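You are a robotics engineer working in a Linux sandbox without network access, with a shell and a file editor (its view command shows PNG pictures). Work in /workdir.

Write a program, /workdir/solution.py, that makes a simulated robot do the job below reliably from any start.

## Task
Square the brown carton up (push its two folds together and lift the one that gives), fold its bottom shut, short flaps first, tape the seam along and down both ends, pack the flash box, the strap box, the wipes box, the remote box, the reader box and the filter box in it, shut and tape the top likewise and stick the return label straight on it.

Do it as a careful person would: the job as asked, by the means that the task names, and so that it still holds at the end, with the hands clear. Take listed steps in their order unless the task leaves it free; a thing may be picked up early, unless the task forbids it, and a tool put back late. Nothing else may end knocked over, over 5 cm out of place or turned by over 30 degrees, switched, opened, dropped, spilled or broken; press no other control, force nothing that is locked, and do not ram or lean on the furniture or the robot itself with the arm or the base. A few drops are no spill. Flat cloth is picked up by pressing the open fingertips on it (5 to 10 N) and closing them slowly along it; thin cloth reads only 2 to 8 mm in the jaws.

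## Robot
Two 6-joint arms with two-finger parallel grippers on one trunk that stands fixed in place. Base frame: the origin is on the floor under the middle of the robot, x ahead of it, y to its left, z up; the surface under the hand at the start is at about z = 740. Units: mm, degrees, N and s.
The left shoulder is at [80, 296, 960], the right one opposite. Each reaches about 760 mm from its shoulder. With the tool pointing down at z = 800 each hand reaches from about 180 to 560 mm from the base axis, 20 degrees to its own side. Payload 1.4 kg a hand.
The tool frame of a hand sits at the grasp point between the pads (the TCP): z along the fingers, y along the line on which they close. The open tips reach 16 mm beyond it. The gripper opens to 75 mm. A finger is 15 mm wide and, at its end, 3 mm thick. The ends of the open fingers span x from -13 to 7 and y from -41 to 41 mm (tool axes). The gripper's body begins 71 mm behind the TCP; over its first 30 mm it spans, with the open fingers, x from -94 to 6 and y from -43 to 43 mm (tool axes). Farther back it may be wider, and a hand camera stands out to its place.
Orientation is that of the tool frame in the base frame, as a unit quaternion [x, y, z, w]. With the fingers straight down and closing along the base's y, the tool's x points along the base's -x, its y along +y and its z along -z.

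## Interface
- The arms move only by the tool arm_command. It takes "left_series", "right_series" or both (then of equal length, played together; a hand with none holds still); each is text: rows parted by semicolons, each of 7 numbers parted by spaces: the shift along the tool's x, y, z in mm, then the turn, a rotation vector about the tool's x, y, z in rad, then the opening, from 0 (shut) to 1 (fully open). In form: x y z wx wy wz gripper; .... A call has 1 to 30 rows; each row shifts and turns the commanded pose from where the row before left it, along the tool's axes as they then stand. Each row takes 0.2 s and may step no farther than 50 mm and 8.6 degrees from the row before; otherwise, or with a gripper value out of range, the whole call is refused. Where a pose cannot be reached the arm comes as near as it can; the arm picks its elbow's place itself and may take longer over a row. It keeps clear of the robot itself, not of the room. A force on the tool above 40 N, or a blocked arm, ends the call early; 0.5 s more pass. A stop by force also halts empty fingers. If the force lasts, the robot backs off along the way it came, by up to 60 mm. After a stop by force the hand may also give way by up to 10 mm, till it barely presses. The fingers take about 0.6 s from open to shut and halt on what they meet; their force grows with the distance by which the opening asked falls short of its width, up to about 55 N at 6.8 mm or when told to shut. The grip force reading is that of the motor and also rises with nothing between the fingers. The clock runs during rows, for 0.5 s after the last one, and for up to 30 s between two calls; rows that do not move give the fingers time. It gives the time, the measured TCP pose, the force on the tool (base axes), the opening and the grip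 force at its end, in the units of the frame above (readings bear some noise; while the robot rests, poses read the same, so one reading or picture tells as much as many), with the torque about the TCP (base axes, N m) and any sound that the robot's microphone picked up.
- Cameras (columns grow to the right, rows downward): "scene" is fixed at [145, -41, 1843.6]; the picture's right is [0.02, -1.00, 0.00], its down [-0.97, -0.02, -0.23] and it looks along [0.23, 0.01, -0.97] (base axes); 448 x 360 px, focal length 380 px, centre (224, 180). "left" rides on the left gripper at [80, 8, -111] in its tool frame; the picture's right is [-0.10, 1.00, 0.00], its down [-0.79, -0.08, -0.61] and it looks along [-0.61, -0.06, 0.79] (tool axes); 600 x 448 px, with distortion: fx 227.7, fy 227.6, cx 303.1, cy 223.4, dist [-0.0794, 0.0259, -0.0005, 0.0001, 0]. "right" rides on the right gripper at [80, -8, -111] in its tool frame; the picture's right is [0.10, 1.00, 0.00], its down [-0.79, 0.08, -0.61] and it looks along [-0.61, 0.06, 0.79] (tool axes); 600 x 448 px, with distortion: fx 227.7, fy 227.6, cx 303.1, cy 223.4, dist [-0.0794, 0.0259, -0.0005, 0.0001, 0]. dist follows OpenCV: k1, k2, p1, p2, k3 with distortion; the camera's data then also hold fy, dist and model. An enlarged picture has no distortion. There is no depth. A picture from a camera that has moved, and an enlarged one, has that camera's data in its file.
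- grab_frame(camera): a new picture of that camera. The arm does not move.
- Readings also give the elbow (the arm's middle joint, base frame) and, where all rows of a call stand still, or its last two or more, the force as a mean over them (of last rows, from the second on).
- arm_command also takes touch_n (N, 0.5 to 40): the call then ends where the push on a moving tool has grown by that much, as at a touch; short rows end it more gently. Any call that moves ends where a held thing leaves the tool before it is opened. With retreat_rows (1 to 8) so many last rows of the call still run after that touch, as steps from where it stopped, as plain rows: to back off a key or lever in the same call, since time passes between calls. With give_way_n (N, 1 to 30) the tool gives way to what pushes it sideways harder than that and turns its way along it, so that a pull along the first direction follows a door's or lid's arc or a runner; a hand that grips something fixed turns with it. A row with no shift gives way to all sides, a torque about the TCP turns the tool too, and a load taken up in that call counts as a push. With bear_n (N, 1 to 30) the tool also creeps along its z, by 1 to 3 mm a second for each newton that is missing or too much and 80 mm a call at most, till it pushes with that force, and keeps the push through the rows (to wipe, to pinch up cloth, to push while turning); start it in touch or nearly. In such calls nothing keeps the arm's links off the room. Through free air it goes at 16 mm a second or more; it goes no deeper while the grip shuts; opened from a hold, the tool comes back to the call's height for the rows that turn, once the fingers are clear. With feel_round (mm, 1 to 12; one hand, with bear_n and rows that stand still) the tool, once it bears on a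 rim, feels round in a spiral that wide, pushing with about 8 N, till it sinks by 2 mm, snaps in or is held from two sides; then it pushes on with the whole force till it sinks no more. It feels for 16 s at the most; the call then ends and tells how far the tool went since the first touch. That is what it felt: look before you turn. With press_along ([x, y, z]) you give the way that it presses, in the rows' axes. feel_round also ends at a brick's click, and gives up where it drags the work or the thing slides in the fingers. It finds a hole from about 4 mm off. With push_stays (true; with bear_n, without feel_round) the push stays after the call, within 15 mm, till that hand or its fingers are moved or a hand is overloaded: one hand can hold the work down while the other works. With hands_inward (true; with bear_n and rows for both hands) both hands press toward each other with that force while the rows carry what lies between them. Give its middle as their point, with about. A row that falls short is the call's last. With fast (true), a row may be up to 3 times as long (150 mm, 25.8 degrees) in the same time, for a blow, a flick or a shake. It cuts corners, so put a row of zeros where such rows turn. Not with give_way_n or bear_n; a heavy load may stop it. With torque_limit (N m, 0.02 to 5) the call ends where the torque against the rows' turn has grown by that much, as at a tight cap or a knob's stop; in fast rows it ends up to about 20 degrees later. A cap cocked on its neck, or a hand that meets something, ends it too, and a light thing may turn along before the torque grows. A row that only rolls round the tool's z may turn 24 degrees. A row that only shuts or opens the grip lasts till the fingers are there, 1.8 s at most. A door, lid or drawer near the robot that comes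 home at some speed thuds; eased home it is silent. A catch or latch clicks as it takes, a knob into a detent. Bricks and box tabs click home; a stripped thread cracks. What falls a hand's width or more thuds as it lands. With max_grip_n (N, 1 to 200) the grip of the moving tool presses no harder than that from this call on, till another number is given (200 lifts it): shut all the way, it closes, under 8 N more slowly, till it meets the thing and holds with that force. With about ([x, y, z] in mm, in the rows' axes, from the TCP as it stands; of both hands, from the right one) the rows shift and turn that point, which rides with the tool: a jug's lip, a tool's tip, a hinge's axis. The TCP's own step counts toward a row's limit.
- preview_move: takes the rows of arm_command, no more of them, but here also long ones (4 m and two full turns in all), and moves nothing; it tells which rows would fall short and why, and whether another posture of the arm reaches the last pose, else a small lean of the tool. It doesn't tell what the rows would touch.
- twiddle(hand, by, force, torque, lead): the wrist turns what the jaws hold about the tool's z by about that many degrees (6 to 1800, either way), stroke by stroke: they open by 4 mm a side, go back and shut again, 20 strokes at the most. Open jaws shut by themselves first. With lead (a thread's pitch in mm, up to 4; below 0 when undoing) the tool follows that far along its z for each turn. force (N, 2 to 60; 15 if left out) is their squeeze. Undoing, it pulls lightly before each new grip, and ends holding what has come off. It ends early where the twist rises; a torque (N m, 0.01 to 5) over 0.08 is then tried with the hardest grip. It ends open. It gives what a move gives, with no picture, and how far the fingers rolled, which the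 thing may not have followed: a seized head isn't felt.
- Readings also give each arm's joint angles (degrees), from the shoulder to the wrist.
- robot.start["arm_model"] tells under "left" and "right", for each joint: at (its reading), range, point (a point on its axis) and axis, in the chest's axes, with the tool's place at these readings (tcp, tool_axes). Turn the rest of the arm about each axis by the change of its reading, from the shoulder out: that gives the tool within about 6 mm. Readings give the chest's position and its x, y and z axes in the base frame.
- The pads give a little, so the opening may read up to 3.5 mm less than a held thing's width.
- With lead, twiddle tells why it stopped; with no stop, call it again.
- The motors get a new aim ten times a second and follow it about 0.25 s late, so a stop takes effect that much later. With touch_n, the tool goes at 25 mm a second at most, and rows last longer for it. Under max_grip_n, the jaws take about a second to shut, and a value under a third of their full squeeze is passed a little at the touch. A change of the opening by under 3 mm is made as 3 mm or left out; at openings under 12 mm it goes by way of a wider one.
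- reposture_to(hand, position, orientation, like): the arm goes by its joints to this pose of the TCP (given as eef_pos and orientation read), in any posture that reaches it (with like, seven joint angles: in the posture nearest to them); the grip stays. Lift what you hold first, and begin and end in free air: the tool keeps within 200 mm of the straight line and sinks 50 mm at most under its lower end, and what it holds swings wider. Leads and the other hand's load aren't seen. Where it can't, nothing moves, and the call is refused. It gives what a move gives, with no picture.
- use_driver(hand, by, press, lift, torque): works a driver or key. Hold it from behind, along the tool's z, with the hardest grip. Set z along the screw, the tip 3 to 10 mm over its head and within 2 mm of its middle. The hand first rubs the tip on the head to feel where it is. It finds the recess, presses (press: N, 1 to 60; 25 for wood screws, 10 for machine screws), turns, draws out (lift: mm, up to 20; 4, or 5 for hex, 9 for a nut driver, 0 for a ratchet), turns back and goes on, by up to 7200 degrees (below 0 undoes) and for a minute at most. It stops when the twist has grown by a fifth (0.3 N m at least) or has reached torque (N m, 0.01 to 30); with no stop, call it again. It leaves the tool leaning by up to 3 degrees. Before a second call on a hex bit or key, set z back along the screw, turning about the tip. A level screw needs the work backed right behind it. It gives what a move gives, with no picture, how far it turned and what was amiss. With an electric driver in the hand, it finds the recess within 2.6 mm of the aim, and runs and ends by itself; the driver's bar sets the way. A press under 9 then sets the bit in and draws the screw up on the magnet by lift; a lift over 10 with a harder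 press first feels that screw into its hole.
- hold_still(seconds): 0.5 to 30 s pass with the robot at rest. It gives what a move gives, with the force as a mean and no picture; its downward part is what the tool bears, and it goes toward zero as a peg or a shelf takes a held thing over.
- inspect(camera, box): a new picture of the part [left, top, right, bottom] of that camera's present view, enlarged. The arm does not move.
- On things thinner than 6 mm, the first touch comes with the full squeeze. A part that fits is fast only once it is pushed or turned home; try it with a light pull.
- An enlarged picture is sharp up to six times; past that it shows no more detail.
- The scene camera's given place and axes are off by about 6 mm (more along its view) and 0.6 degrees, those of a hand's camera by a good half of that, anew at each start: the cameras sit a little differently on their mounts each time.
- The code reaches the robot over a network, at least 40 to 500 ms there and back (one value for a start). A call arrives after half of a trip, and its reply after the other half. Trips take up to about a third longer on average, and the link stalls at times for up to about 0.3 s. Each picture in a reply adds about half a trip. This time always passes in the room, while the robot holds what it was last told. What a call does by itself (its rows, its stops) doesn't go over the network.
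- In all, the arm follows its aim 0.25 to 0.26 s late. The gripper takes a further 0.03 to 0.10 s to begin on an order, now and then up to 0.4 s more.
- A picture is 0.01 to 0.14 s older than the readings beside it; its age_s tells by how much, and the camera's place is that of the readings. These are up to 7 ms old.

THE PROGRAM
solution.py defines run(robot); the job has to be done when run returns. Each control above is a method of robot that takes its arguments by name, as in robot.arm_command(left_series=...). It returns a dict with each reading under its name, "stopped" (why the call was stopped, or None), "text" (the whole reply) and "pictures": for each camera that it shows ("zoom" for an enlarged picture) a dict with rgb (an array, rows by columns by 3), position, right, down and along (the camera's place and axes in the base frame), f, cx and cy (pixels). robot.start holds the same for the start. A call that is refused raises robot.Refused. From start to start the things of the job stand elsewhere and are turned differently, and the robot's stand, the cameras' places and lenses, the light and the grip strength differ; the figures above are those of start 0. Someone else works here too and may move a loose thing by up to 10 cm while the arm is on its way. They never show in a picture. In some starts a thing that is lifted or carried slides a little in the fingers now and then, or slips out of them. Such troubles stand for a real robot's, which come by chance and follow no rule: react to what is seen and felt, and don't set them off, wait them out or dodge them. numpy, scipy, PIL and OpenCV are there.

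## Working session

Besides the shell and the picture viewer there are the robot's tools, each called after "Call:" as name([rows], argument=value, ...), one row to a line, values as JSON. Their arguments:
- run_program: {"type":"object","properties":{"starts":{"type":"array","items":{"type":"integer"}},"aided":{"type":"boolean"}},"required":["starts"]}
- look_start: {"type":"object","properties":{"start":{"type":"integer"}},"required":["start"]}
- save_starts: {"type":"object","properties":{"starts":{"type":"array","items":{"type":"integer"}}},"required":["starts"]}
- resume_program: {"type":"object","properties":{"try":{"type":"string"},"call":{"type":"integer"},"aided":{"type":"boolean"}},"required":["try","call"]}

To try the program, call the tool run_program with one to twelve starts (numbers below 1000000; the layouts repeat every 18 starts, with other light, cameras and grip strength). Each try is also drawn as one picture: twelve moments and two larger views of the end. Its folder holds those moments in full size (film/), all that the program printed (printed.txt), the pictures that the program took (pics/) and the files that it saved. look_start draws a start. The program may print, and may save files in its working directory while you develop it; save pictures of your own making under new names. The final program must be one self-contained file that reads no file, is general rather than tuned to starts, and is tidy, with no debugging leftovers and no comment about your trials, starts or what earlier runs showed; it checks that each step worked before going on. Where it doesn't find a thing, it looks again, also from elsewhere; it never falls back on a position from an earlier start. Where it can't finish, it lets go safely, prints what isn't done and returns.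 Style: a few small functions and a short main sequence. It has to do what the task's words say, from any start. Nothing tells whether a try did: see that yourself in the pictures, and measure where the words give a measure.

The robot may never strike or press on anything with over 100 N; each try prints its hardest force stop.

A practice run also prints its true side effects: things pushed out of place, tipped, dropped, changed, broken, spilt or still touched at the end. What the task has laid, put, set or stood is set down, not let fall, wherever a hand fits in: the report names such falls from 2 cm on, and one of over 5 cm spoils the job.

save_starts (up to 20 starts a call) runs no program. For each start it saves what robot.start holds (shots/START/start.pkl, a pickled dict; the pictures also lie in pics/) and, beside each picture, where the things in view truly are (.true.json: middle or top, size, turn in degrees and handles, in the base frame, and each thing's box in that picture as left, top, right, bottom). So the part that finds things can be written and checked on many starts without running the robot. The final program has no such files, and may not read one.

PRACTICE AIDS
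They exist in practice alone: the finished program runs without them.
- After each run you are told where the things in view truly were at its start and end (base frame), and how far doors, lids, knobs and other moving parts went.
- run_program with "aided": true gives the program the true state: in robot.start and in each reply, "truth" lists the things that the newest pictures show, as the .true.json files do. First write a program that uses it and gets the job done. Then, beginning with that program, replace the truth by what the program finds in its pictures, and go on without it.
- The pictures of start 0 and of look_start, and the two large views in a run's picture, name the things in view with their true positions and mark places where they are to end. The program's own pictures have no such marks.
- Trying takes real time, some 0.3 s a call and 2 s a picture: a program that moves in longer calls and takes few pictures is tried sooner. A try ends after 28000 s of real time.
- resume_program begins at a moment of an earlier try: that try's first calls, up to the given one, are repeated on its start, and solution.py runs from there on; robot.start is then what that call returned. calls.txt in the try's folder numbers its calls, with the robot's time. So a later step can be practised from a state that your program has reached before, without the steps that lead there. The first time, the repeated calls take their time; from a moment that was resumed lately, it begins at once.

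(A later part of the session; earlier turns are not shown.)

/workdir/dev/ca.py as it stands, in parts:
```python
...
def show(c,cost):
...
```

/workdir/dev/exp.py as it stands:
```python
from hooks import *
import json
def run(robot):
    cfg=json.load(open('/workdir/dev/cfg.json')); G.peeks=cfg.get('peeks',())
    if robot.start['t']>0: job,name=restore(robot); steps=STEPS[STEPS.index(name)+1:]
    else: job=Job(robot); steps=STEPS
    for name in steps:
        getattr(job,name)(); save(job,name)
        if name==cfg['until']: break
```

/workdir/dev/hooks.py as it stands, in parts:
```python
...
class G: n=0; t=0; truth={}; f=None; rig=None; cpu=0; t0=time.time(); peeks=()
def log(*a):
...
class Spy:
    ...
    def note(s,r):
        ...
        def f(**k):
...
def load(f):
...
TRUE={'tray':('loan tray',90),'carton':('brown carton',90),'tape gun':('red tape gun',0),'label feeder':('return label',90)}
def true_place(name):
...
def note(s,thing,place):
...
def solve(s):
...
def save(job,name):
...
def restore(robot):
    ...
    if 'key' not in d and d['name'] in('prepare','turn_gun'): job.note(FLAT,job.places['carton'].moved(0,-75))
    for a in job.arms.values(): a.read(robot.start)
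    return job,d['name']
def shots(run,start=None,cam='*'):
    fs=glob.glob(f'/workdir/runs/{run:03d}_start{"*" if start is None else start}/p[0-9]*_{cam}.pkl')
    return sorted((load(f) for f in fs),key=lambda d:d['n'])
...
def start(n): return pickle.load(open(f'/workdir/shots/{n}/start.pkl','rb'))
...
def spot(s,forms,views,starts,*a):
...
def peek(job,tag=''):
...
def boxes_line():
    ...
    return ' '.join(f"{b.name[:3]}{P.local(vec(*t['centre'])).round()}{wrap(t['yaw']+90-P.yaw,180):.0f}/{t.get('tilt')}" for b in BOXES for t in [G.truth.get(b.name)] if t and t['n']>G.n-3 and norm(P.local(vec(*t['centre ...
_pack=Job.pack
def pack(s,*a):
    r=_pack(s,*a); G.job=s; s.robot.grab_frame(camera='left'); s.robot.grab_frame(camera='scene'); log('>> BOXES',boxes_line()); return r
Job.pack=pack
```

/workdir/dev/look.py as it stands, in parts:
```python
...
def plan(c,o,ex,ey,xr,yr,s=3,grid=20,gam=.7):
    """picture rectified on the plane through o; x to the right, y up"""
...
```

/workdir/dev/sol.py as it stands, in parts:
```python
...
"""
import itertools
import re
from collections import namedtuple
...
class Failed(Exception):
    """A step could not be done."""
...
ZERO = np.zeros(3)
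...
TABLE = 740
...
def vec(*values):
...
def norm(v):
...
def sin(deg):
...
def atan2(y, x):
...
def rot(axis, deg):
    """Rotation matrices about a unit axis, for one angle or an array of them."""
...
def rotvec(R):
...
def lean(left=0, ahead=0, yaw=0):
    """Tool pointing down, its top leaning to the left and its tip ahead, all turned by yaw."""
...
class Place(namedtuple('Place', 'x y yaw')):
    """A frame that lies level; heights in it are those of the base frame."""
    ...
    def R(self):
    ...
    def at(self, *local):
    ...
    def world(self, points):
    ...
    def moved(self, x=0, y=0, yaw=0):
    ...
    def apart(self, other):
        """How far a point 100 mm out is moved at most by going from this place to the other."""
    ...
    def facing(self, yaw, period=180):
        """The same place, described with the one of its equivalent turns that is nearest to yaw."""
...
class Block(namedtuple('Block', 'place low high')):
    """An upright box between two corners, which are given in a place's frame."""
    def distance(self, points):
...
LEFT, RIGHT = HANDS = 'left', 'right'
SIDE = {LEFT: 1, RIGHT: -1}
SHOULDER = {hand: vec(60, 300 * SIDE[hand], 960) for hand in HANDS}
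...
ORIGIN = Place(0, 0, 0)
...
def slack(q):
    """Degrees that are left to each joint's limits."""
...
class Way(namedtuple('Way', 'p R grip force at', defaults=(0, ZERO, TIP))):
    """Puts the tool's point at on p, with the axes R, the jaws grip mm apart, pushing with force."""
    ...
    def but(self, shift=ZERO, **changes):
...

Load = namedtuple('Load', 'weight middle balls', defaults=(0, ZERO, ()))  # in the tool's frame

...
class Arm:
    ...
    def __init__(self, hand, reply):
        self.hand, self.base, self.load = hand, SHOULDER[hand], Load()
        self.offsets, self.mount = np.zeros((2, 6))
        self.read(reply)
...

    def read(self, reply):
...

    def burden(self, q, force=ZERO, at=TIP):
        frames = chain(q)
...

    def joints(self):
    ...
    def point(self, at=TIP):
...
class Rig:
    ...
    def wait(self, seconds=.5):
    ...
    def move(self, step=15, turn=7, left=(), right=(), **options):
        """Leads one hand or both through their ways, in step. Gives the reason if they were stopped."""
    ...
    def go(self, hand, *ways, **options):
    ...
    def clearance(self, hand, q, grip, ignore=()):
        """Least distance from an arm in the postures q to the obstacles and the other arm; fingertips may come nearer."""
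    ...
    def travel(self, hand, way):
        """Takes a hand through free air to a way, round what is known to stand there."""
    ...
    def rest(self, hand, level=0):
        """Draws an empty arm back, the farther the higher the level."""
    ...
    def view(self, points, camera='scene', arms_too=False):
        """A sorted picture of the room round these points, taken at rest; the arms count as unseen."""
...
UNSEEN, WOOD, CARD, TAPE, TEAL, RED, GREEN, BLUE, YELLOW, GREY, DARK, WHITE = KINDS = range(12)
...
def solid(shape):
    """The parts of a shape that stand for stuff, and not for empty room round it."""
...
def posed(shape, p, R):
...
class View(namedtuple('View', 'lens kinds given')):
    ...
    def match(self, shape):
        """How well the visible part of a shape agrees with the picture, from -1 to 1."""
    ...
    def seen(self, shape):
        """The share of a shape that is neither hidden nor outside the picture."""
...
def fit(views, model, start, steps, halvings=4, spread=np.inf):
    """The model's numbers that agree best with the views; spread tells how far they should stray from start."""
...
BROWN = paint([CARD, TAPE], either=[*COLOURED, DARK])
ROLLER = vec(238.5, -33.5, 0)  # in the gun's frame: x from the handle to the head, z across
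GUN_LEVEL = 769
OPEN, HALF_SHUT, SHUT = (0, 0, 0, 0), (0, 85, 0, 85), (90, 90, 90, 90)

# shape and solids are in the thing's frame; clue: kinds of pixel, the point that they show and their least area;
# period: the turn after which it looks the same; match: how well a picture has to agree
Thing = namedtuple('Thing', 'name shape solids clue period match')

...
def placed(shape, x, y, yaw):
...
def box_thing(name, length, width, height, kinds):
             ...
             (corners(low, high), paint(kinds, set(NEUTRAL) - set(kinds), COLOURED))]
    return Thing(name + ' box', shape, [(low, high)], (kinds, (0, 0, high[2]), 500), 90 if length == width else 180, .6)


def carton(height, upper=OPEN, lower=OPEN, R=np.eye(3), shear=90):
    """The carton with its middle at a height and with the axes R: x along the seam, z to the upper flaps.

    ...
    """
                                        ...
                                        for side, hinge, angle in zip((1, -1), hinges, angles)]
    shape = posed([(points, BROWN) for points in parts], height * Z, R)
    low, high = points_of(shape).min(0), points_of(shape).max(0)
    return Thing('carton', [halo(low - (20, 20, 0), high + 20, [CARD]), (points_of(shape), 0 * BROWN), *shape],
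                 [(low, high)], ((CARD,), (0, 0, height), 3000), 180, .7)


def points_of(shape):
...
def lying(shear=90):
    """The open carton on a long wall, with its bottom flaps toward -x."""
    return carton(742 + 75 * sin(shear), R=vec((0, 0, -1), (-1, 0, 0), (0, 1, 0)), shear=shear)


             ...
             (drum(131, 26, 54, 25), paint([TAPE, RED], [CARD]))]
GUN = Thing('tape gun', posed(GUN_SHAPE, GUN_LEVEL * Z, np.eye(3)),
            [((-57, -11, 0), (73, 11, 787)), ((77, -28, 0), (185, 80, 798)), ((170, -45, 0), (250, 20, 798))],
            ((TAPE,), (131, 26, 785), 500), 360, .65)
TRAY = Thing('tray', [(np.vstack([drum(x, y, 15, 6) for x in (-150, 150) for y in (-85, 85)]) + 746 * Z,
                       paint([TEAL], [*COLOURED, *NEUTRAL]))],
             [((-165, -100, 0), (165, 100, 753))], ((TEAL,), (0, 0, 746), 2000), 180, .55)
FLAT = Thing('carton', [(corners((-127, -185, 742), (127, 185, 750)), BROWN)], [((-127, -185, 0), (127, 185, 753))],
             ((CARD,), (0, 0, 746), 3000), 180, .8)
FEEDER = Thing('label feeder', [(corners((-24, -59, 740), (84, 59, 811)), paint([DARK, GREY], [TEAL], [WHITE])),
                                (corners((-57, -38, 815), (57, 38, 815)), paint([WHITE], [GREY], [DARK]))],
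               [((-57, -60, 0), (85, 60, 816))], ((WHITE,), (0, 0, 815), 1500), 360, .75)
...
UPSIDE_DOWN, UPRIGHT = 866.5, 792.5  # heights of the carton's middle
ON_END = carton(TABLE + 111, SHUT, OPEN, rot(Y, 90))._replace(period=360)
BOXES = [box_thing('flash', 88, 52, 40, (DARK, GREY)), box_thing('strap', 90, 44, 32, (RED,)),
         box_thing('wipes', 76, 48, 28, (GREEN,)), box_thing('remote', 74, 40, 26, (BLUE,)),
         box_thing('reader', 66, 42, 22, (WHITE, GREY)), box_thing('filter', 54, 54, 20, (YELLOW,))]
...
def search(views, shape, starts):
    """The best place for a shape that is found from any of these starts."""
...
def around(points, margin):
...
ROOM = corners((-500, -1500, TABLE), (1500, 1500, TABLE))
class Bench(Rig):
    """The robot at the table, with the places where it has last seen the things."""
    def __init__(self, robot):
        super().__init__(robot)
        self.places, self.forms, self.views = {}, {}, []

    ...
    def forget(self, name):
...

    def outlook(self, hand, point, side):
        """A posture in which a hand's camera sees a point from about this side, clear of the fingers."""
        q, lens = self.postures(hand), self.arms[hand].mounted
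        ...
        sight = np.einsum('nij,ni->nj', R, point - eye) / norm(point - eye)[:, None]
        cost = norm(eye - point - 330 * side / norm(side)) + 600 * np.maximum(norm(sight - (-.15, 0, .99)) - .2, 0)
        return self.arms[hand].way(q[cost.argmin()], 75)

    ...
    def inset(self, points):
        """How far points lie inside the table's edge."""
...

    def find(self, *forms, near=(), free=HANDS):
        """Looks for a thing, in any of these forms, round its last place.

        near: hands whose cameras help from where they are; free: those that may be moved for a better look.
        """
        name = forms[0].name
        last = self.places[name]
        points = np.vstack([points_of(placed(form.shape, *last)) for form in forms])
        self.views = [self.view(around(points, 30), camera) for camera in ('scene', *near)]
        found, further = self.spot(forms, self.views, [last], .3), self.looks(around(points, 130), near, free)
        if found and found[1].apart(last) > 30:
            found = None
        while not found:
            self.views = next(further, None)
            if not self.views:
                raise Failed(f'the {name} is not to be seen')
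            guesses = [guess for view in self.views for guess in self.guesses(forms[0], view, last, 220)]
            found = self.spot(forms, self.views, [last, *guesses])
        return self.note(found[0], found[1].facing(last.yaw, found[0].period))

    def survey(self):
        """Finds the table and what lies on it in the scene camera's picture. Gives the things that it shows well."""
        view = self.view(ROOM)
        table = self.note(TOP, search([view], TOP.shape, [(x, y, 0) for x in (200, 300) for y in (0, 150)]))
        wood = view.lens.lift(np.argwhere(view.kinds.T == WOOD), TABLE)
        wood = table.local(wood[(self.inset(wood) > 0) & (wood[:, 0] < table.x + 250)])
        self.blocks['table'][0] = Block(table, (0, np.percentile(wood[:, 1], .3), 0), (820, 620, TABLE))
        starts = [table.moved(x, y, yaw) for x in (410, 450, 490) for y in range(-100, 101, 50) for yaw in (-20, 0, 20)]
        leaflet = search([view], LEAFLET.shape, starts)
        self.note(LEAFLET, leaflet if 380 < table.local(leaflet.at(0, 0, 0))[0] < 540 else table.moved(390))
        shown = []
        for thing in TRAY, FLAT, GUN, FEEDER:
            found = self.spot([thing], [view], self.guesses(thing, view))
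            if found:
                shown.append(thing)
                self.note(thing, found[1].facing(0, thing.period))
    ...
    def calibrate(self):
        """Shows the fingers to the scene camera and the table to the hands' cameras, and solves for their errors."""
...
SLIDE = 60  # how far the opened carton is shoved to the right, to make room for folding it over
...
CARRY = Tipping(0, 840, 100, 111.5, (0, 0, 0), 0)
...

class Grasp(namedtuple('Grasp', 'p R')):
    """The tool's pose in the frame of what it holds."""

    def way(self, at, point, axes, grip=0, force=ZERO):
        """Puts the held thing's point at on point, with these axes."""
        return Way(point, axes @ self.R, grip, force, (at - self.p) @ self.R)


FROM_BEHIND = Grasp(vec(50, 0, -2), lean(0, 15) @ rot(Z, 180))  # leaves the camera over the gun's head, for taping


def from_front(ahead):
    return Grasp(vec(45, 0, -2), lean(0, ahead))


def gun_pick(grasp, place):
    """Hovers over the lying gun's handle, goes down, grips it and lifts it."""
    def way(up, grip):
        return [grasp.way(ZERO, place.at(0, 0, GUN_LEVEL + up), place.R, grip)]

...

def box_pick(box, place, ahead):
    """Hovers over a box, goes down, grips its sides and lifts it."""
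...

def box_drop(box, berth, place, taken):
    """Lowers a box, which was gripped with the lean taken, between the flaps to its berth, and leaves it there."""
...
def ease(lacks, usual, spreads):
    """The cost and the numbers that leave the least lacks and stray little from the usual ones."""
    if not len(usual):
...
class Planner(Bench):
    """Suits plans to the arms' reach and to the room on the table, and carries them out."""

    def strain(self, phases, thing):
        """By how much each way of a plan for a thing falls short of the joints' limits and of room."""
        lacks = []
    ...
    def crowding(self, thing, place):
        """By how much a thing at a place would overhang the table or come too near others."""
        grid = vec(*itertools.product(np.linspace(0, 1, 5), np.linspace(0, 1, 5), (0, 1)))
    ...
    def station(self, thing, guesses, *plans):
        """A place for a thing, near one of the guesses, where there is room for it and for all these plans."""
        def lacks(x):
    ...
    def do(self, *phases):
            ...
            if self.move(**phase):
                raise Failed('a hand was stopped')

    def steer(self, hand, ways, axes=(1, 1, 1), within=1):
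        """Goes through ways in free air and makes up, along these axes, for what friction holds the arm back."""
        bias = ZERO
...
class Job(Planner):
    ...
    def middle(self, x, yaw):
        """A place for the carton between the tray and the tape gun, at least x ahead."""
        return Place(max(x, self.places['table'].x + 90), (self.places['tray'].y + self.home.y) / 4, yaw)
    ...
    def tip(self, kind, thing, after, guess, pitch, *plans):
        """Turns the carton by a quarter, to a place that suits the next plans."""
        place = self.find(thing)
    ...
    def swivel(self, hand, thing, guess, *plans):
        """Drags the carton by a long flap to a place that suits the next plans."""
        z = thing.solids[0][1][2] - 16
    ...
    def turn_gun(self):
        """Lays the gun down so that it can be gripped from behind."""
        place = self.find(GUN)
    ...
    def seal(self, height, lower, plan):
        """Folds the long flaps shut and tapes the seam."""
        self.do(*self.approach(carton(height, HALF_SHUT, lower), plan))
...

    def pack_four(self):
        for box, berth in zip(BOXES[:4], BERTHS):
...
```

View /workdir/pics/m.png

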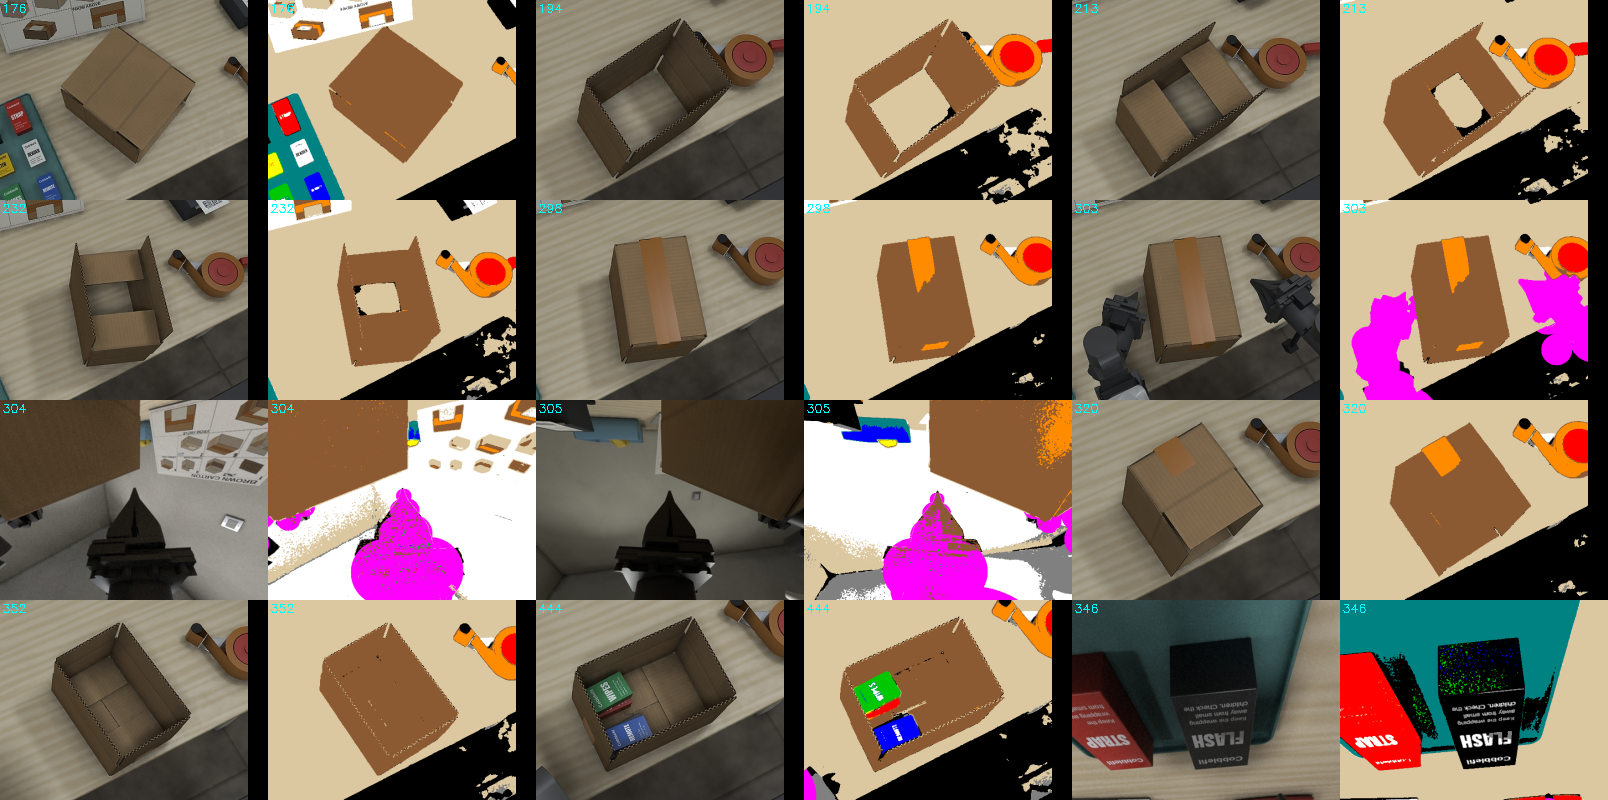

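```bash
cd /workdir; cp -r src /tmp/src_bak1; git init -q . 2>/dev/null; printf 'runs/\nshots/\npics/\n*.pyc\nstart0/\nlooks/\n' > .gitignore; git add src dev/*.py tools >/dev/null 2>&1; git -c user.name=a -c user.email=a@b commit -qm draft; rm src/8_job.py
cat > src/8_planner.py <<'E'


# ---------------------------------------------------------------- carrying plans out

def ease(lacks, usual, spreads):
    """The cost and the numbers that leave the least lacks and stray little from the usual ones."""
    if not len(usual):
        return 0, []
    found = least_squares(lambda u: np.r_[lacks(usual + u * spreads), u], np.zeros(len(usual)), max_nfev=15, ftol=.01)
    return found.cost, list(usual + found.x * spreads)


def usual_numbers(plan):
    return plan.__defaults__ or ()


class Planner(Bench):
    """Suits plans to the arms' reach and to the room on the table, and carries them out."""

    def strain(self, phases, thing):
        """By how much each way of a plan for a thing falls short of the joints' limits and of room."""
        lacks = []
        for hand, arm in self.arms.items():
            ways = [way for phase in phases for way in phase.get(hand, ())]
            if ways:
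                q = arm.solve(ways)
                lacks += [9 - slack(q - arm.offsets).ravel(),
                          .4 * (8 - self.clearance(hand, q, ways[0].grip, (thing.name, *HANDS)))]
        return np.maximum(np.concatenate(lacks), 0)

    def crowding(self, thing, place):
        """By how much a thing at a place would overhang the table or come too near others."""
        grid = vec(*itertools.product(np.linspace(0, 1, 5), np.linspace(0, 1, 5), (0, 1)))
        points = place.world(np.vstack([low + grid * (vec(*high) - low) for low, high in thing.solids]))
        points[:, 2] = np.maximum(points[:, 2], TABLE + 5)
        gaps = [min(block.distance(points).min() for block in blocks) for name, blocks in self.blocks.items()
                if name not in (thing.name, 'table')]
        return np.maximum(np.r_[.4 * (10 - self.inset(points).min()), .6 * (25 - vec(*gaps))], 0)

    def suit(self, thing, plan, place):
        """How badly a plan suits a place at best, and the plan's numbers for that."""
        usual = usual_numbers(plan)
        cost, numbers = ease(lambda x: self.strain(plan(place, *x), thing), usual, np.full(len(usual), 10))
        return cost, numbers

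    def choose(self, thing, plan, place):
        return plan(place, *self.suit(thing, plan, place)[1])

    def station(self, thing, guesses, *plans):
        """A place for a thing, near one of the guesses, where there is room for it and for all these plans."""
        def lacks(x):
            place, numbers = Place(*x[:3]), iter(x[3:])
            phases = [phase for plan in plans for phase in plan(place, *(next(numbers) for _ in usual_numbers(plan)))]
            return np.r_[self.strain(phases, thing), self.crowding(thing, place)]

        usual = [number for plan in plans for number in usual_numbers(plan)]
        starts = sorted(([*guess, *usual] for guess in guesses), key=lambda x: norm(lacks(x)))[:4]
        return Place(*min(ease(lacks, x, (60, 60, *np.full(len(x) - 2, 10))) for x in starts)[1][:3])

    def do(self, *phases):
        for phase in phases:
            if self.move(**phase):
                raise Failed('a hand was stopped')

    def steer(self, hand, ways, axes=(1, 1, 1), within=1):
        """Goes through ways in free air and makes up, along these axes, for what friction holds the arm back."""
        bias = ZERO
        for way in ways:
            for _ in range(4):
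                self.do({hand: [way.but(bias)]})
                miss = (way.p - self.arms[hand].point(way.at)) * axes
                if norm(miss) < within:
                    break
                bias = bias + miss

    def hover(self, phase):
        for hand in HANDS:
            if hand in phase:
                self.travel(hand, *phase[hand])

    def withdraw(self, *hands):
        for hand in hands or HANDS:
            self.rest(hand, 1)

    def approach(self, forms, plan, free=HANDS):
        """Does the first two phases of a plan, anew whenever the thing has moved meanwhile. Gives the other phases."""
        thing, place = forms[0], self.find(*forms, free=free)
        for _ in range(5):
            numbers = self.suit(thing, plan, place)[1]
            hover = plan(place, *numbers)[0]
            hands = [hand for hand in HANDS if hand in hover]
            self.hover(hover)
            before, place = place, self.find(*forms, near=hands, free=free)
            hover, down, *rest = plan(place, *numbers)
            if place.apart(before) < 25 and all(norm(self.arms[hand].aim.tcp - hover[hand][0].tcp) < 30 for hand in hands):
                self.do(hover)
                if not self.move(**down, touch_n=14) and self.stays(thing.name, hands):
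                    return rest
                self.do(hover)
                place = self.find(*forms, near=hands, free=free)
        raise Failed(f'the {thing.name} cannot be reached')

    def take(self, hand, thing, plan, free=HANDS):
        """Picks a thing up, and notes how it sits in the jaws."""
        arm = self.arms[hand]
        shut, up = self.approach([thing], plan, free)
        place, way, (p, R) = self.places[thing.name], arm.aim, arm.pose()
        self.do(shut)
        if abs(arm.width - thing.freight.width) > 5:
            raise Failed(f'the {thing.name} is not in the jaws')
        self.forget(thing.name)
        arm.carry(thing, Grasp(place.local(p) * (1, 0, 1), place.R.T @ way.R @ rot(Y, rotvec(way.R.T @ R)[1])))
        self.do(up)

    def holds(self, hand):
        arm = self.arms[hand]
        return bool(arm.held) and abs(arm.width - arm.held.freight.width) < 6

    def check_grasp(self, hand):
        """Looks whether the held thing has slid in the jaws, and notes how it sits now."""
        def model(*slide):
            return posed(solid(arm.held.shape), *arm.grasp.slid(*slide).pose(*arm.pose()))

        arm = self.arms[hand]
        views = [self.view(around(points_of(model(0, 0, 0)), 30), camera) for camera in ('scene', hand)]
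        if not self.holds(hand):
            raise Failed(f'the {arm.held.name} has slipped out of the jaws')
        arm.carry(arm.held, arm.grasp.slid(*fit(views, model, ZERO, (4, 4, 3), 3, 3)))

    def lay(self, hand, place):
        """Sets the held thing down."""
        arm = self.arms[hand]
        thing = arm.held
        self.travel(hand, picking(hand, thing, arm.grasp, place)[0][hand][0].but(grip=0))
        self.check_grasp(hand)
        hover, down, _, _ = picking(hand, thing, arm.grasp, place)
        way = down[hand][-1].but(grip=0)
        self.do({hand: [way.but(30 * Z), way.but(3 * Z)], 'step': 10})
        arm.carry()
        self.do({hand: [way]}, {hand: down[hand][-1:]}, {hand: down[hand][::-1] + hover[hand]})
        self.note(thing, place)

    def recover(self):
        """Eases off, lifts the hands clear, sets down what they carry and draws them back."""
        for hand, arm in self.arms.items():
            if arm.held and not self.holds(hand):
                self.note(arm.held, Place(*arm.point()[:2], self.places[arm.held.name].yaw))
                arm.carry()
            way = Way(*arm.pose(), 0 if arm.held else max(arm.width + 10, arm.aim.grip), ZERO, ZERO)
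            if arm.aim.force.any() or self.clearance(hand, arm.joints(), arm.width) < 15:
                self.go(hand, way)
                self.go(hand, way.but(25 * (Z - way.R[:, 2])), way.but(110 * Z - 25 * way.R[:, 2]))
        for hand, arm in self.arms.items():
            if arm.held:
                self.lay(hand, self.places[arm.held.name])
        self.withdraw()
E
cat > src/9_job.py <<'E'


# ---------------------------------------------------------------- the job

TO_FOLD = carton(UPRIGHT, OPEN, SHUT)


class Job(Planner):
    """The steps of the job. Each looks first at how things stand, so it can be begun anew."""

    def __init__(self, robot):
        super().__init__(robot)
        self.home = None

    def middle(self, x, yaw):
        """A place for the carton between the tray and the tape gun, at least x ahead."""
        gun = self.home or self.places[GUN.name]
        return Place(max(x, self.places['table'].x + 90), (self.places['tray'].y + gun.y) / 4, yaw)

    def expect(self, wanted, *others, why):
        self.find(wanted, *others)
        if self.forms[wanted.name] is not wanted:
            raise Failed(why)

    def prepare(self):
        self.calibrate()
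        self.survey()
        for thing in TRAY, GUN, FEEDER, FLAT:
            self.find(thing)
        for box in BOXES:
            self.places[box.name] = self.places['tray']
            self.find(box)

    def take_gun_from_front(self):
        self.take(RIGHT, GUN, lambda place, ahead=10: picking(RIGHT, GUN, from_front(ahead), place))
        self.home = self.home or self.places[GUN.name]

    def turn_gun(self):
        """Lays the gun down so that it can be gripped from behind."""
        self.take_gun_from_front()
        place = self.places[GUN.name]
        self.blocks['work'] = [Block(self.middle(400, 0), (-150, -170, 0), (150, 170, 790)),
                               Block(self.places['carton'], (-90, -255, 0), (20, 0, 790))]
        guesses = [Place(place.x + x, place.y + y, yaw).moved(-90) for x in (-50, 0, 50) for y in (-140, -70, 0)
                   for yaw in (-100, -80, 70, 90)]
        grasp, load, self.right.load = self.right.grasp, self.right.load, Load()
        park = self.station(GUN, guesses, lambda park: picking(RIGHT, GUN, FROM_BEHIND, park),
                            lambda park: picking(RIGHT, GUN, grasp, park))
        self.right.load = load
        del self.blocks['work']
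        self.lay(RIGHT, park)
        self.withdraw(RIGHT)

    def return_gun(self):
        while self.find(GUN).apart(self.home) > 25:
            self.take_gun_from_front()
            self.lay(RIGHT, self.home)
            self.withdraw(RIGHT)

    def square(self):
        near, crack, *rest, back = self.approach([FLAT], squaring)
        rise = self.right.point(self.right.aim.at)[2] - TABLE - 1.3
        self.steer(RIGHT, [way.but(rise * Z) for way in near[RIGHT]], Z)
        self.do(crack, *rest)
        self.wait(2)
        self.do(back)
        self.note(lying(), self.places['carton'].moved(0, 75 - SLIDE))
        self.withdraw()
        self.expect(lying(), lying(30), FLAT, why='the carton has not stayed square')

    def tip(self, kind, thing, after, guess, pitch, *plans):
        """Turns the carton by a quarter, to a place that suits the next plans."""
        place = self.find(thing)
        end = self.station(after, [guess], lambda end, pitch=pitch: tipping(kind, place, end, pitch), *plans)
        self.do(*self.approach([thing], lambda place, pitch=pitch: tipping(kind, place, end, pitch)))
        self.note(after, end)
        self.withdraw()
        self.expect(after, thing, why='the carton has not turned')

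    def fold_short_flaps(self, height, lower, deepest):
        forms = [carton(height, upper, lower) for upper in (HALF_SHUT, OPEN)]
        fold, back = self.approach(forms, lambda place, ahead=20: short_flaps(place, height + 46.5, deepest, ahead))
        self.do(fold)
        self.wait(9)
        self.do(back)
        self.withdraw()
        self.expect(*forms, why='the short flaps are not folded')

    def swivel(self, hand, thing, guess, *plans):
        """Drags the carton by a long flap to a place that suits the next plans."""
        z = thing.solids[0][1][2] - 16
        place = self.find(thing)
        roomy = thing._replace(solids=[*thing.solids, ((0, -30, 0), (170, 30, 900))]) if hand == LEFT else thing
        end = self.station(roomy, [guess], lambda end, ahead=45: swivelling(hand, place, end, z, ahead), *plans)
        shut, *rest = self.approach([thing], lambda place, ahead=45: swivelling(hand, place, end, z, ahead))
        self.do(shut)
        if self.arms[hand].width < 1.2:
            raise Failed('the flap is not in the jaws')
        self.do(*rest)
        self.note(thing, end)
        self.withdraw()
        if self.find(thing).apart(end) > 45:
            raise Failed('the carton has not followed')

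    def seal(self, height, lower, plan):
        """Folds the long flaps shut and tapes the seam."""
        shut, ajar, unfolded = (carton(height, upper, lower) for upper in (SHUT, AJAR, HALF_SHUT))
        self.do(*self.approach([unfolded, ajar, shut], plan))
        if self.left.point(self.left.aim.at)[2] > height + 66:
            raise Failed('the long flaps do not shut')
        self.note(shut, self.places['carton'])
        self.take(RIGHT, GUN, lambda place: picking(RIGHT, GUN, FROM_BEHIND, place), [RIGHT])
        place = self.find(shut, near=[LEFT], free=())
        self.hover(stroke(place, height + 52.5, self.right.grasp)[0])
        self.check_grasp(RIGHT)
        self.heard.clear()
        self.do(*stroke(place, height + 52.5, self.right.grasp))
        sounds = [sound for sound in self.heard if sound in ('rip', 'snap')]
        self.withdraw(LEFT)
        self.lay(RIGHT, self.places[GUN.name])
        self.withdraw(RIGHT)
        if len(sounds) < 16 or 'snap' in sounds[:-1]:
            raise Failed('the tape has not gone on in one strip')
        self.expect(shut, ajar, why='the tape does not hold')

    def pack(self, number):
        box, berth = BOXES[number], BERTHS[number]
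        self.take(LEFT, box, lambda place, ahead=berth.take: picking(LEFT, box, from_above(box, ahead), place))
        place = self.find(TO_FOLD, free=[RIGHT])
        self.hover(box_drop(box, berth, place, self.left.grasp)[0])
        self.check_grasp(LEFT)
        hover, lower, let_go, back = box_drop(box, berth, place, self.left.grasp)
        self.do(hover, lower)
        self.wait()
        self.left.carry()
        self.do(let_go, back)

    def label(self):
        self.do(*self.approach([FEEDER], label_pick))
        shut = carton(UPRIGHT, SHUT, SHUT)
        phases = self.choose(shut, lambda place, pitch=28: label_stick(place, 0, pitch), self.find(shut, free=[LEFT]))
        self.hover(phases[0])
        self.do(*phases[1:-1])
        self.withdraw(RIGHT)
        self.do(phases[-1])
        self.withdraw()

    def stand_up(self):
        def hug(place, pitch=64):
            return tipping(STAND_UP, place, place.moved(yaw=-90), pitch)[:3]

        if self.suit(lying(), hug, self.find(lying()))[0] > 2:
            self.tip(CARRY, lying(), lying(), self.middle(400, 0), 25, hug)
        self.tip(STAND_UP, lying(), carton(UPSIDE_DOWN), self.middle(330, -90), 62,
                 lambda place, ahead=20: short_flaps(place, UPSIDE_DOWN + 46.5, {1: 138, -1: 138}, ahead))

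    def shut_bottom(self):
        self.fold_short_flaps(UPSIDE_DOWN, OPEN, {1: 138, -1: 138})

    def turn_bottom(self):
        self.swivel(LEFT, carton(UPSIDE_DOWN, HALF_SHUT), self.middle(450, -22), bottom_long_flaps,
                    lambda place: stroke(place, UPSIDE_DOWN + 52.5, FROM_BEHIND))

    def tape_bottom(self):
        self.seal(UPSIDE_DOWN, OPEN, bottom_long_flaps)

    def flip_once(self):
        self.tip(FIRST_FLIP, carton(UPSIDE_DOWN, SHUT), ON_END, self.middle(405, 0), 69,
                 lambda place, pitch=64: tipping(SECOND_FLIP, place, place, pitch))

    def flip_again(self):
        self.tip(SECOND_FLIP, ON_END, TO_FOLD, self.middle(400, 0), 64,
                 lambda place: [phase for box, berth in zip(BOXES[:4], BERTHS)
                                for phase in box_drop(box, berth, place, from_above(box, 20))[:2]])

    def turn_between(self):
        self.swivel(RIGHT, TO_FOLD, self.middle(385, 90),
                    lambda place: box_drop(BOXES[4], BERTHS[4], place.moved(yaw=-180), from_above(BOXES[4], 20)),
                    lambda place, ahead=20: short_flaps(place.moved(yaw=-180), UPRIGHT + 46.5, {1: 100, -1: 145}, ahead))
        self.note(TO_FOLD, self.places['carton'].moved(yaw=-180))

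    def shut_top(self):
        self.fold_short_flaps(UPRIGHT, SHUT, {1: 100, -1: 145})

    def turn_top(self):
        self.swivel(LEFT, carton(UPRIGHT, HALF_SHUT, SHUT), self.middle(450, -22), top_long_flaps,
                    lambda place: stroke(place, UPRIGHT + 52.5, FROM_BEHIND),
                    lambda place, pitch=28: label_stick(place, 0, pitch))

    def tape_top(self):
        self.seal(UPRIGHT, SHUT, top_long_flaps)

    def attempt(self, step, *arguments):
        """Does a step, and begins it anew a few times if it fails."""
        for tries_left in range(3, -1, -1):
            try:
                return step(self, *arguments)
            except (Failed, self.robot.Refused):
                with contextlib.suppress(Failed, self.robot.Refused):
                    self.recover()
                if not tries_left:
                    raise


STEPS = [('find the things', Job.prepare), ('lay the tape gun ready', Job.turn_gun),
         ('square the carton up', Job.square), ('stand it on its top', Job.stand_up),
         ('fold the short bottom flaps', Job.shut_bottom), ('turn the carton for taping', Job.turn_bottom),
         ('shut and tape the bottom', Job.tape_bottom), ('tip the carton on its end', Job.flip_once),
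         ('stand it upright', Job.flip_again),
         *((f'pack the {box.name}', Job.pack, k) for k, box in enumerate(BOXES[:4])),
         ('turn the carton for packing', Job.turn_between),
         *((f'pack the {box.name}', Job.pack, k) for k, box in enumerate(BOXES[4:], 4)),
         ('fold the short top flaps', Job.shut_top), ('turn the carton for taping again', Job.turn_top),
         ('shut and tape the top', Job.tape_top), ('put the tape gun back', Job.return_gun),
         ('stick the label on', Job.label)]


def run(robot):
    job = Job(robot)
    for number, (_, *step) in enumerate(STEPS):
        try:
            job.attempt(*step)
        except (Failed, robot.Refused) as error:
            print(f'Stopped, as {error}. Not done:', ', '.join(name for name, *_ in STEPS[number:]))
            return
E
tools/ed <<'E'
sub(('import itertools\n','import contextlib\nimport functools\nimport itertools\n'),
('''        self.hand, self.base, self.load = hand, SHOULDER[hand], Load()
''','''        self.hand, self.base = hand, SHOULDER[hand]
        self.load, self.held, self.grasp = Load(), None, None
'''),
('''    def burden(self''','''    def carry(self, thing=None, grasp=None):
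        """Notes what the hand holds, and how."""
        self.held, self.grasp, self.load = thing, grasp, Load()
        if thing:
            _, _, weight, middle, cover = thing.freight
            self.load = Load(weight, grasp.local(middle), np.c_[grasp.local(cover[:, :3]), cover[:, 3]])

    def burden(self'''),
('''Load = namedtuple(''','''class Grasp(namedtuple('Grasp', 'p R')):
    """The tool's pose in the frame of what it holds."""

    def local(self, points):
        return (points - self.p) @ self.R

    def pose(self, p, R):
        """The held thing's pose for one of the tool."""
        return p - R @ self.R.T @ self.p, R @ self.R.T

    def slid(self, x, z, angle):
        return Grasp(self.p + self.R @ (x, 0, z), self.R @ rot(Y, angle))

    def way(self, at, point, axes, grip=0, force=ZERO):
        """Puts the held thing's point at on point, with these axes."""
        return Way(point, axes @ self.R, grip, force, self.local(at))


Load = namedtuple('''),
('''ROLLER = vec(238.5, -33.5, 0)  # in the gun's frame: x from the handle to the head, z across
GUN_LEVEL = 769
OPEN, HALF_SHUT, SHUT = (0, 0, 0, 0), (0, 85, 0, 85), (90, 90, 90, 90)''','''GUN_LEVEL = 769
ROLLER = vec(238.5, -33.5, GUN_LEVEL)  # in the lying gun's frame, whose x runs from the handle to the head
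OPEN, HALF_SHUT, AJAR, SHUT = (0, 0, 0, 0), (0, 85, 0, 85), (50, 85, 50, 85), (90, 90, 90, 90)'''),
('''Thing = namedtuple('Thing', 'name shape solids clue period match')''','''Thing = namedtuple('Thing', 'name shape solids clue period match freight', defaults=[None])
# what the jaws read on a thing and how hard they grip it, its weight and where that acts, and balls that cover it
Freight = namedtuple('Freight', 'width squeeze weight middle balls')'''),
('''    return Thing(name + ' box', shape, [(low, high)], (kinds, (0, 0, high[2]), 500), 90 if length == width else 180, .6)''',
'''    level = 744 + height / 2
    return Thing(name + ' box', shape, [(low, high)], (kinds, (0, 0, high[2]), 500), 90 if length == width else 180, .6,
                 Freight(width - .5, 25, 1, level * Z, vec(*((x * (length / 2 - 16), 0, level, 22) for x in (-1, 0, 1)))))'''),
('def carton(height, upper=OPEN, lower=OPEN, R=np.eye(3), shear=90):','@functools.cache\ndef carton(height, upper=OPEN, lower=OPEN, axes=((1, 0, 0), (0, 1, 0), (0, 0, 1)), shear=90):'),
('with the axes R: x along','with these axes: x along'),('for points in parts], height * Z, R)','for points in parts], height * Z, vec(*axes).T)'),
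('((CARD,), (0, 0, height), 3000), 180, .7)','((CARD,), (0, 0, height), 3000), 180, .58)'),
('R=vec((0, 0, -1), (-1, 0, 0), (0, 1, 0)), shear=shear)','axes=((0, -1, 0), (0, 0, 1), (-1, 0, 0)), shear=shear)'),
('SHUT, OPEN, rot(Y, 90))','SHUT, OPEN, ((0, 0, -1), (0, 1, 0), (1, 0, 0)))'),
('''            ((TAPE,), (131, 26, 785), 500), 360, .65)''','''            ((TAPE,), (131, 26, 785), 500), 360, .65,
            Freight(21.8, 200, 4.6, vec(60, 10, 773), np.insert(GUN_BALLS, 2, GUN_LEVEL, 1)))'''),
('''GUN = Thing(''','''GUN_BALLS = vec((-40, 0, 16), (0, 0, 16), (105, 3, 30), (105, 50, 30), (155, 3, 30), (155, 50, 30), (195, -12, 30),
                (228, -25, 28))
GUN = Thing('''),
("Grasp(vec(50, 0, -2), lean(0, 15) @ rot(Z, 180))  # leaves the camera over the gun's head, for taping","Grasp(vec(50, 0, 767), lean(0, 15) @ rot(Z, 180))  # leaves the camera over the gun's head, for taping"),
("Grasp(vec(45, 0, -2), lean(0, ahead))","Grasp(vec(45, 0, 767), lean(0, ahead))"),
)
import re
s=open('/workdir/src/7_plans.py').read(); a=s.index("class Grasp("); b=s.index("FROM_BEHIND ="); open('/workdir/src/7_plans.py','w').write(s[:a]+s[b:])
fn('gun_pick','''
def from_above(box, ahead):
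    return Grasp(vec(0, 0, 744 + max(box_size(box)[2] - 4, 22)), lean(0, ahead))


def picking(hand, thing, grasp, place):
    """Hovers over a thing, goes down, grips it and lifts it."""
    def ways(grip, *stops):
        return [Way(place.world(grasp.p + (-back, 0, up)), place.R @ grasp.R, grip, ZERO, ZERO) for back, up in stops]

    wide, back = np.clip(thing.freight.width + 24, 60, 75), 45 * grasp.R[0, 2]
    return ({hand: ways(wide, (back, 80))}, {hand: ways(wide, (0, 35), (0, 0)), 'step': 12},
            {hand: ways(0, (0, 0)), 'max_grip_n': thing.freight.squeeze},
            {hand: ways(0, (0, 30), (back, 90)), 'step': 12})
''')
fn('box_pick','')
fn('box_drop','''
def box_drop(box, berth, place, grasp):
    """Lowers a box between the flaps to its berth, and leaves it there."""
    def ways(grip):
        return [Way(place.at(along - back, berth.across * share, z),
                    lean(-np.sign(berth.across) * berth.aside * share, ahead, place.yaw), grip, ZERO, ZERO)
                for back, share, z in ((3, 0, 985), (3, 0, 865), (3, .3, 835), (0, 1, max(level + 12, 812)), (0, 1, level))]

    length, width, height = box_size(box)
    taken, up = atan2(grasp.R[0, 2], -grasp.R[2, 2]), grasp.p[2] - 744
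    ahead = np.clip(berth.ahead, taken - 8, taken + 12)
    along = berth.along + grasp.p[0] - (up - height / 2) * sin(ahead - taken)
    level = berth.floor + up + 6 + length / 4 * abs(sin(ahead - taken))
    return (dict(left=ways(0)[:1]), dict(step=10, left=ways(0)[1:]), dict(left=ways(width + 8)[-1:]),
            dict(left=ways(width + 8)[-2::-1]))
''')
fn('looks','''
    def hand_view(self, hand, points, side):
        self.travel(hand, self.outlook(hand, points.mean(0), vec(*side) / norm(side) * (130 + norm(np.ptp(points, axis=0)) / 2)))
        return self.view(points, hand)

    def looks(self, points, near, free):
        """Ever more views of some points: as the arms stand, with the free ones drawn back, and from their cameras."""
        yield [self.view(points, camera) for camera in ('scene', *near)]
        for hand in free:
            self.rest(hand, 2)
        scene = self.view(points)
        yield [scene]
        for side in (-.2, 0, 1), (-.5, .5, 1), (-.5, -.5, 1):
            for hand in sorted(free, key=lambda hand: norm(SHOULDER[hand] - points.mean(0)))[:1]:
                yield [scene, self.hand_view(hand, points, side)]

    def sweep(self, free):
        """Views of the whole table."""
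        yield [self.view(ROOM)]
        for hand in free:
            for y in 520, 330, 120:
                middle = vec(self.places['table'].x + 200, SIDE[hand] * y, TABLE)
                yield [self.hand_view(hand, around(middle[None], 220), (-.3, 0, 1))]
            self.rest(hand, 2)
''')
fn('find','''
    def find(self, *forms, near=(), free=HANDS):
        """Looks for a thing, in any of these forms, round its last place and then everywhere.

        near: hands whose cameras help from where they are; free: those that may be moved for a better look.
        """
        name = forms[0].name
        last, found = self.places.get(name), None
        if last:
            points = np.vstack([points_of(placed(form.shape, *last)) for form in forms])
            found = self.spot(forms, [self.view(around(points, 30), camera) for camera in ('scene', *near)], [last], .3)
            if not found or found[1].apart(last) > 30:
                found = self.seek(forms, self.looks(around(points, 130), near, free), last, 220)
        found = found or self.seek(forms, self.sweep(free), ORIGIN, np.inf)
        if not found:
            raise Failed(f'the {name} is not to be seen')
        return self.note(found[0], found[1].facing((last or ORIGIN).yaw, found[0].period))

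    def seek(self, forms, looks, near, reach):
        for views in looks:
            guesses = [guess for view in views for guess in self.guesses(forms[0], view, near, reach)]
            found = self.spot(forms, views, [near] * (near != ORIGIN) + guesses)
            if found:
                return found
        return None

    def stays(self, name, near):
        """Tells whether a thing is still where it was last seen, as far as pictures from here show."""
        form, place = self.forms[name], self.places[name]
        shape = placed(form.shape, *place)
        views = [self.view(around(points_of(shape), 30), camera) for camera in ('scene', *near)]
        views = [view for view in views if view.seen(shape) > .25]
        return not views or (max(view.match(shape) for view in views) > form.match - .2
                             and search(views, form.shape, [place]).apart(place) < 20)
''')
sub(("self.places, self.forms, self.views = {}, {}, []","self.places, self.forms = {}, {}"),
("def outlook(self, hand, point, side):\n        \"\"\"A posture in which a hand's camera sees a point from about this side,","def outlook(self, hand, point, offset):\n        \"\"\"A posture in which a hand's camera sees a point from about this offset,"),
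("norm(eye - point - 330 * side / norm(side))","norm(eye - point - offset)"))
E
cat > dev/exp_main.py <<'E'
from hooks import *
import json
def key(s): return s[1].__name__+''.join(map(str,s[2:]))
def run(robot):
    cfg=json.load(open('/workdir/dev/cfg.json')); G.peeks=cfg.get('peeks',()); keys=[key(s) for s in STEPS]; first=0
    if robot.start['t']>0: job,name=restore(robot); first=keys.index({'pack_four':'pack3'}.get(name,name))+1
    else: job=Job(robot)
    G.job=job
    for s in STEPS[first:]:
        job.attempt(*s[1:])
        if s[1].__name__=='pack': robot.grab_frame(camera='left'); robot.grab_frame(camera='scene'); log('>> BOXES',boxes_line())
        save(job,key(s))
        if key(s)==cfg['until']: break
E
cp dev/exp_main.py dev/exp.py; python3 - <<'E'
s=open('/workdir/dev/hooks.py').read()
s=s[:s.index('_pack=Job.pack')]+'''
_recover=Planner.recover
def recover(s):
    e=sys.exc_info(); log('FAIL',' < '.join(f'{f.name}:{f.lineno}' for f in traceback.extract_tb(e[2])[:0:-1] if f.filename.endswith('sol.py')),e[1]); peek(s); return _recover(s)
Planner.recover=recover
_check=Planner.check_grasp
def check(s,hand):
    a=s.arms[hand]; g=a.grasp; _check(s,hand); t=G.truth.get(TRUE.get(a.held.name,(a.held.name,))[0]); p,R=a.grasp.pose(*a.pose()); p0,R0=g.pose(*a.pose())
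    c=vec(94,17,769) if 'gun' in a.held.name else a.held.freight.middle
    log(f'GRASP@{G.n}',a.held.name,g.local(a.grasp.p),rotvec(g.R.T@a.grasp.R),'true-was',vec(*t['centre'])-p0-R0@c,'true-now',vec(*t['centre'])-p-R@c,'tilt',t.get('tilt'),'age',G.n-t['n'])
Planner.check_grasp=check
_stays=Bench.stays
def stays(s,name,near):
    r=_stays(s,name,near)
    if not r: log(f'MOVED@{G.n}',name,true_place(name) and vec(*true_place(name)),vec(*s.places[name]))
    return r
Bench.stays=stays
'''
s=s.replace("    for a in job.arms.values(): a.read(robot.start)\n","    for a in job.arms.values():\n        a.read(robot.start)\n        if not hasattr(a,'held'): a.carry()\n")
open('/workdir/dev/hooks.py','w').write(s)
E
cd dev; python3 -c "
from hooks import *
print(lying().solids, ON_END.solids, lying() is lying(90), carton(UPSIDE_DOWN) is carton(UPSIDE_DOWN))"; python3 -m pyflakes sol.py 2>/dev/null | head; cat ../tools/build
```

```text
[(array([-126.5, -111.5,  740.5]), array([126.5, 111.5, 893.5]))] [(array([-126.5,  -76.5,  739.5]), array([ 50.5,  76.5, 962.5]))] True True
#!/bin/bash
cd /workdir; cat src/[0-9]*.py > dev/sol.pybash: git: command not found
```

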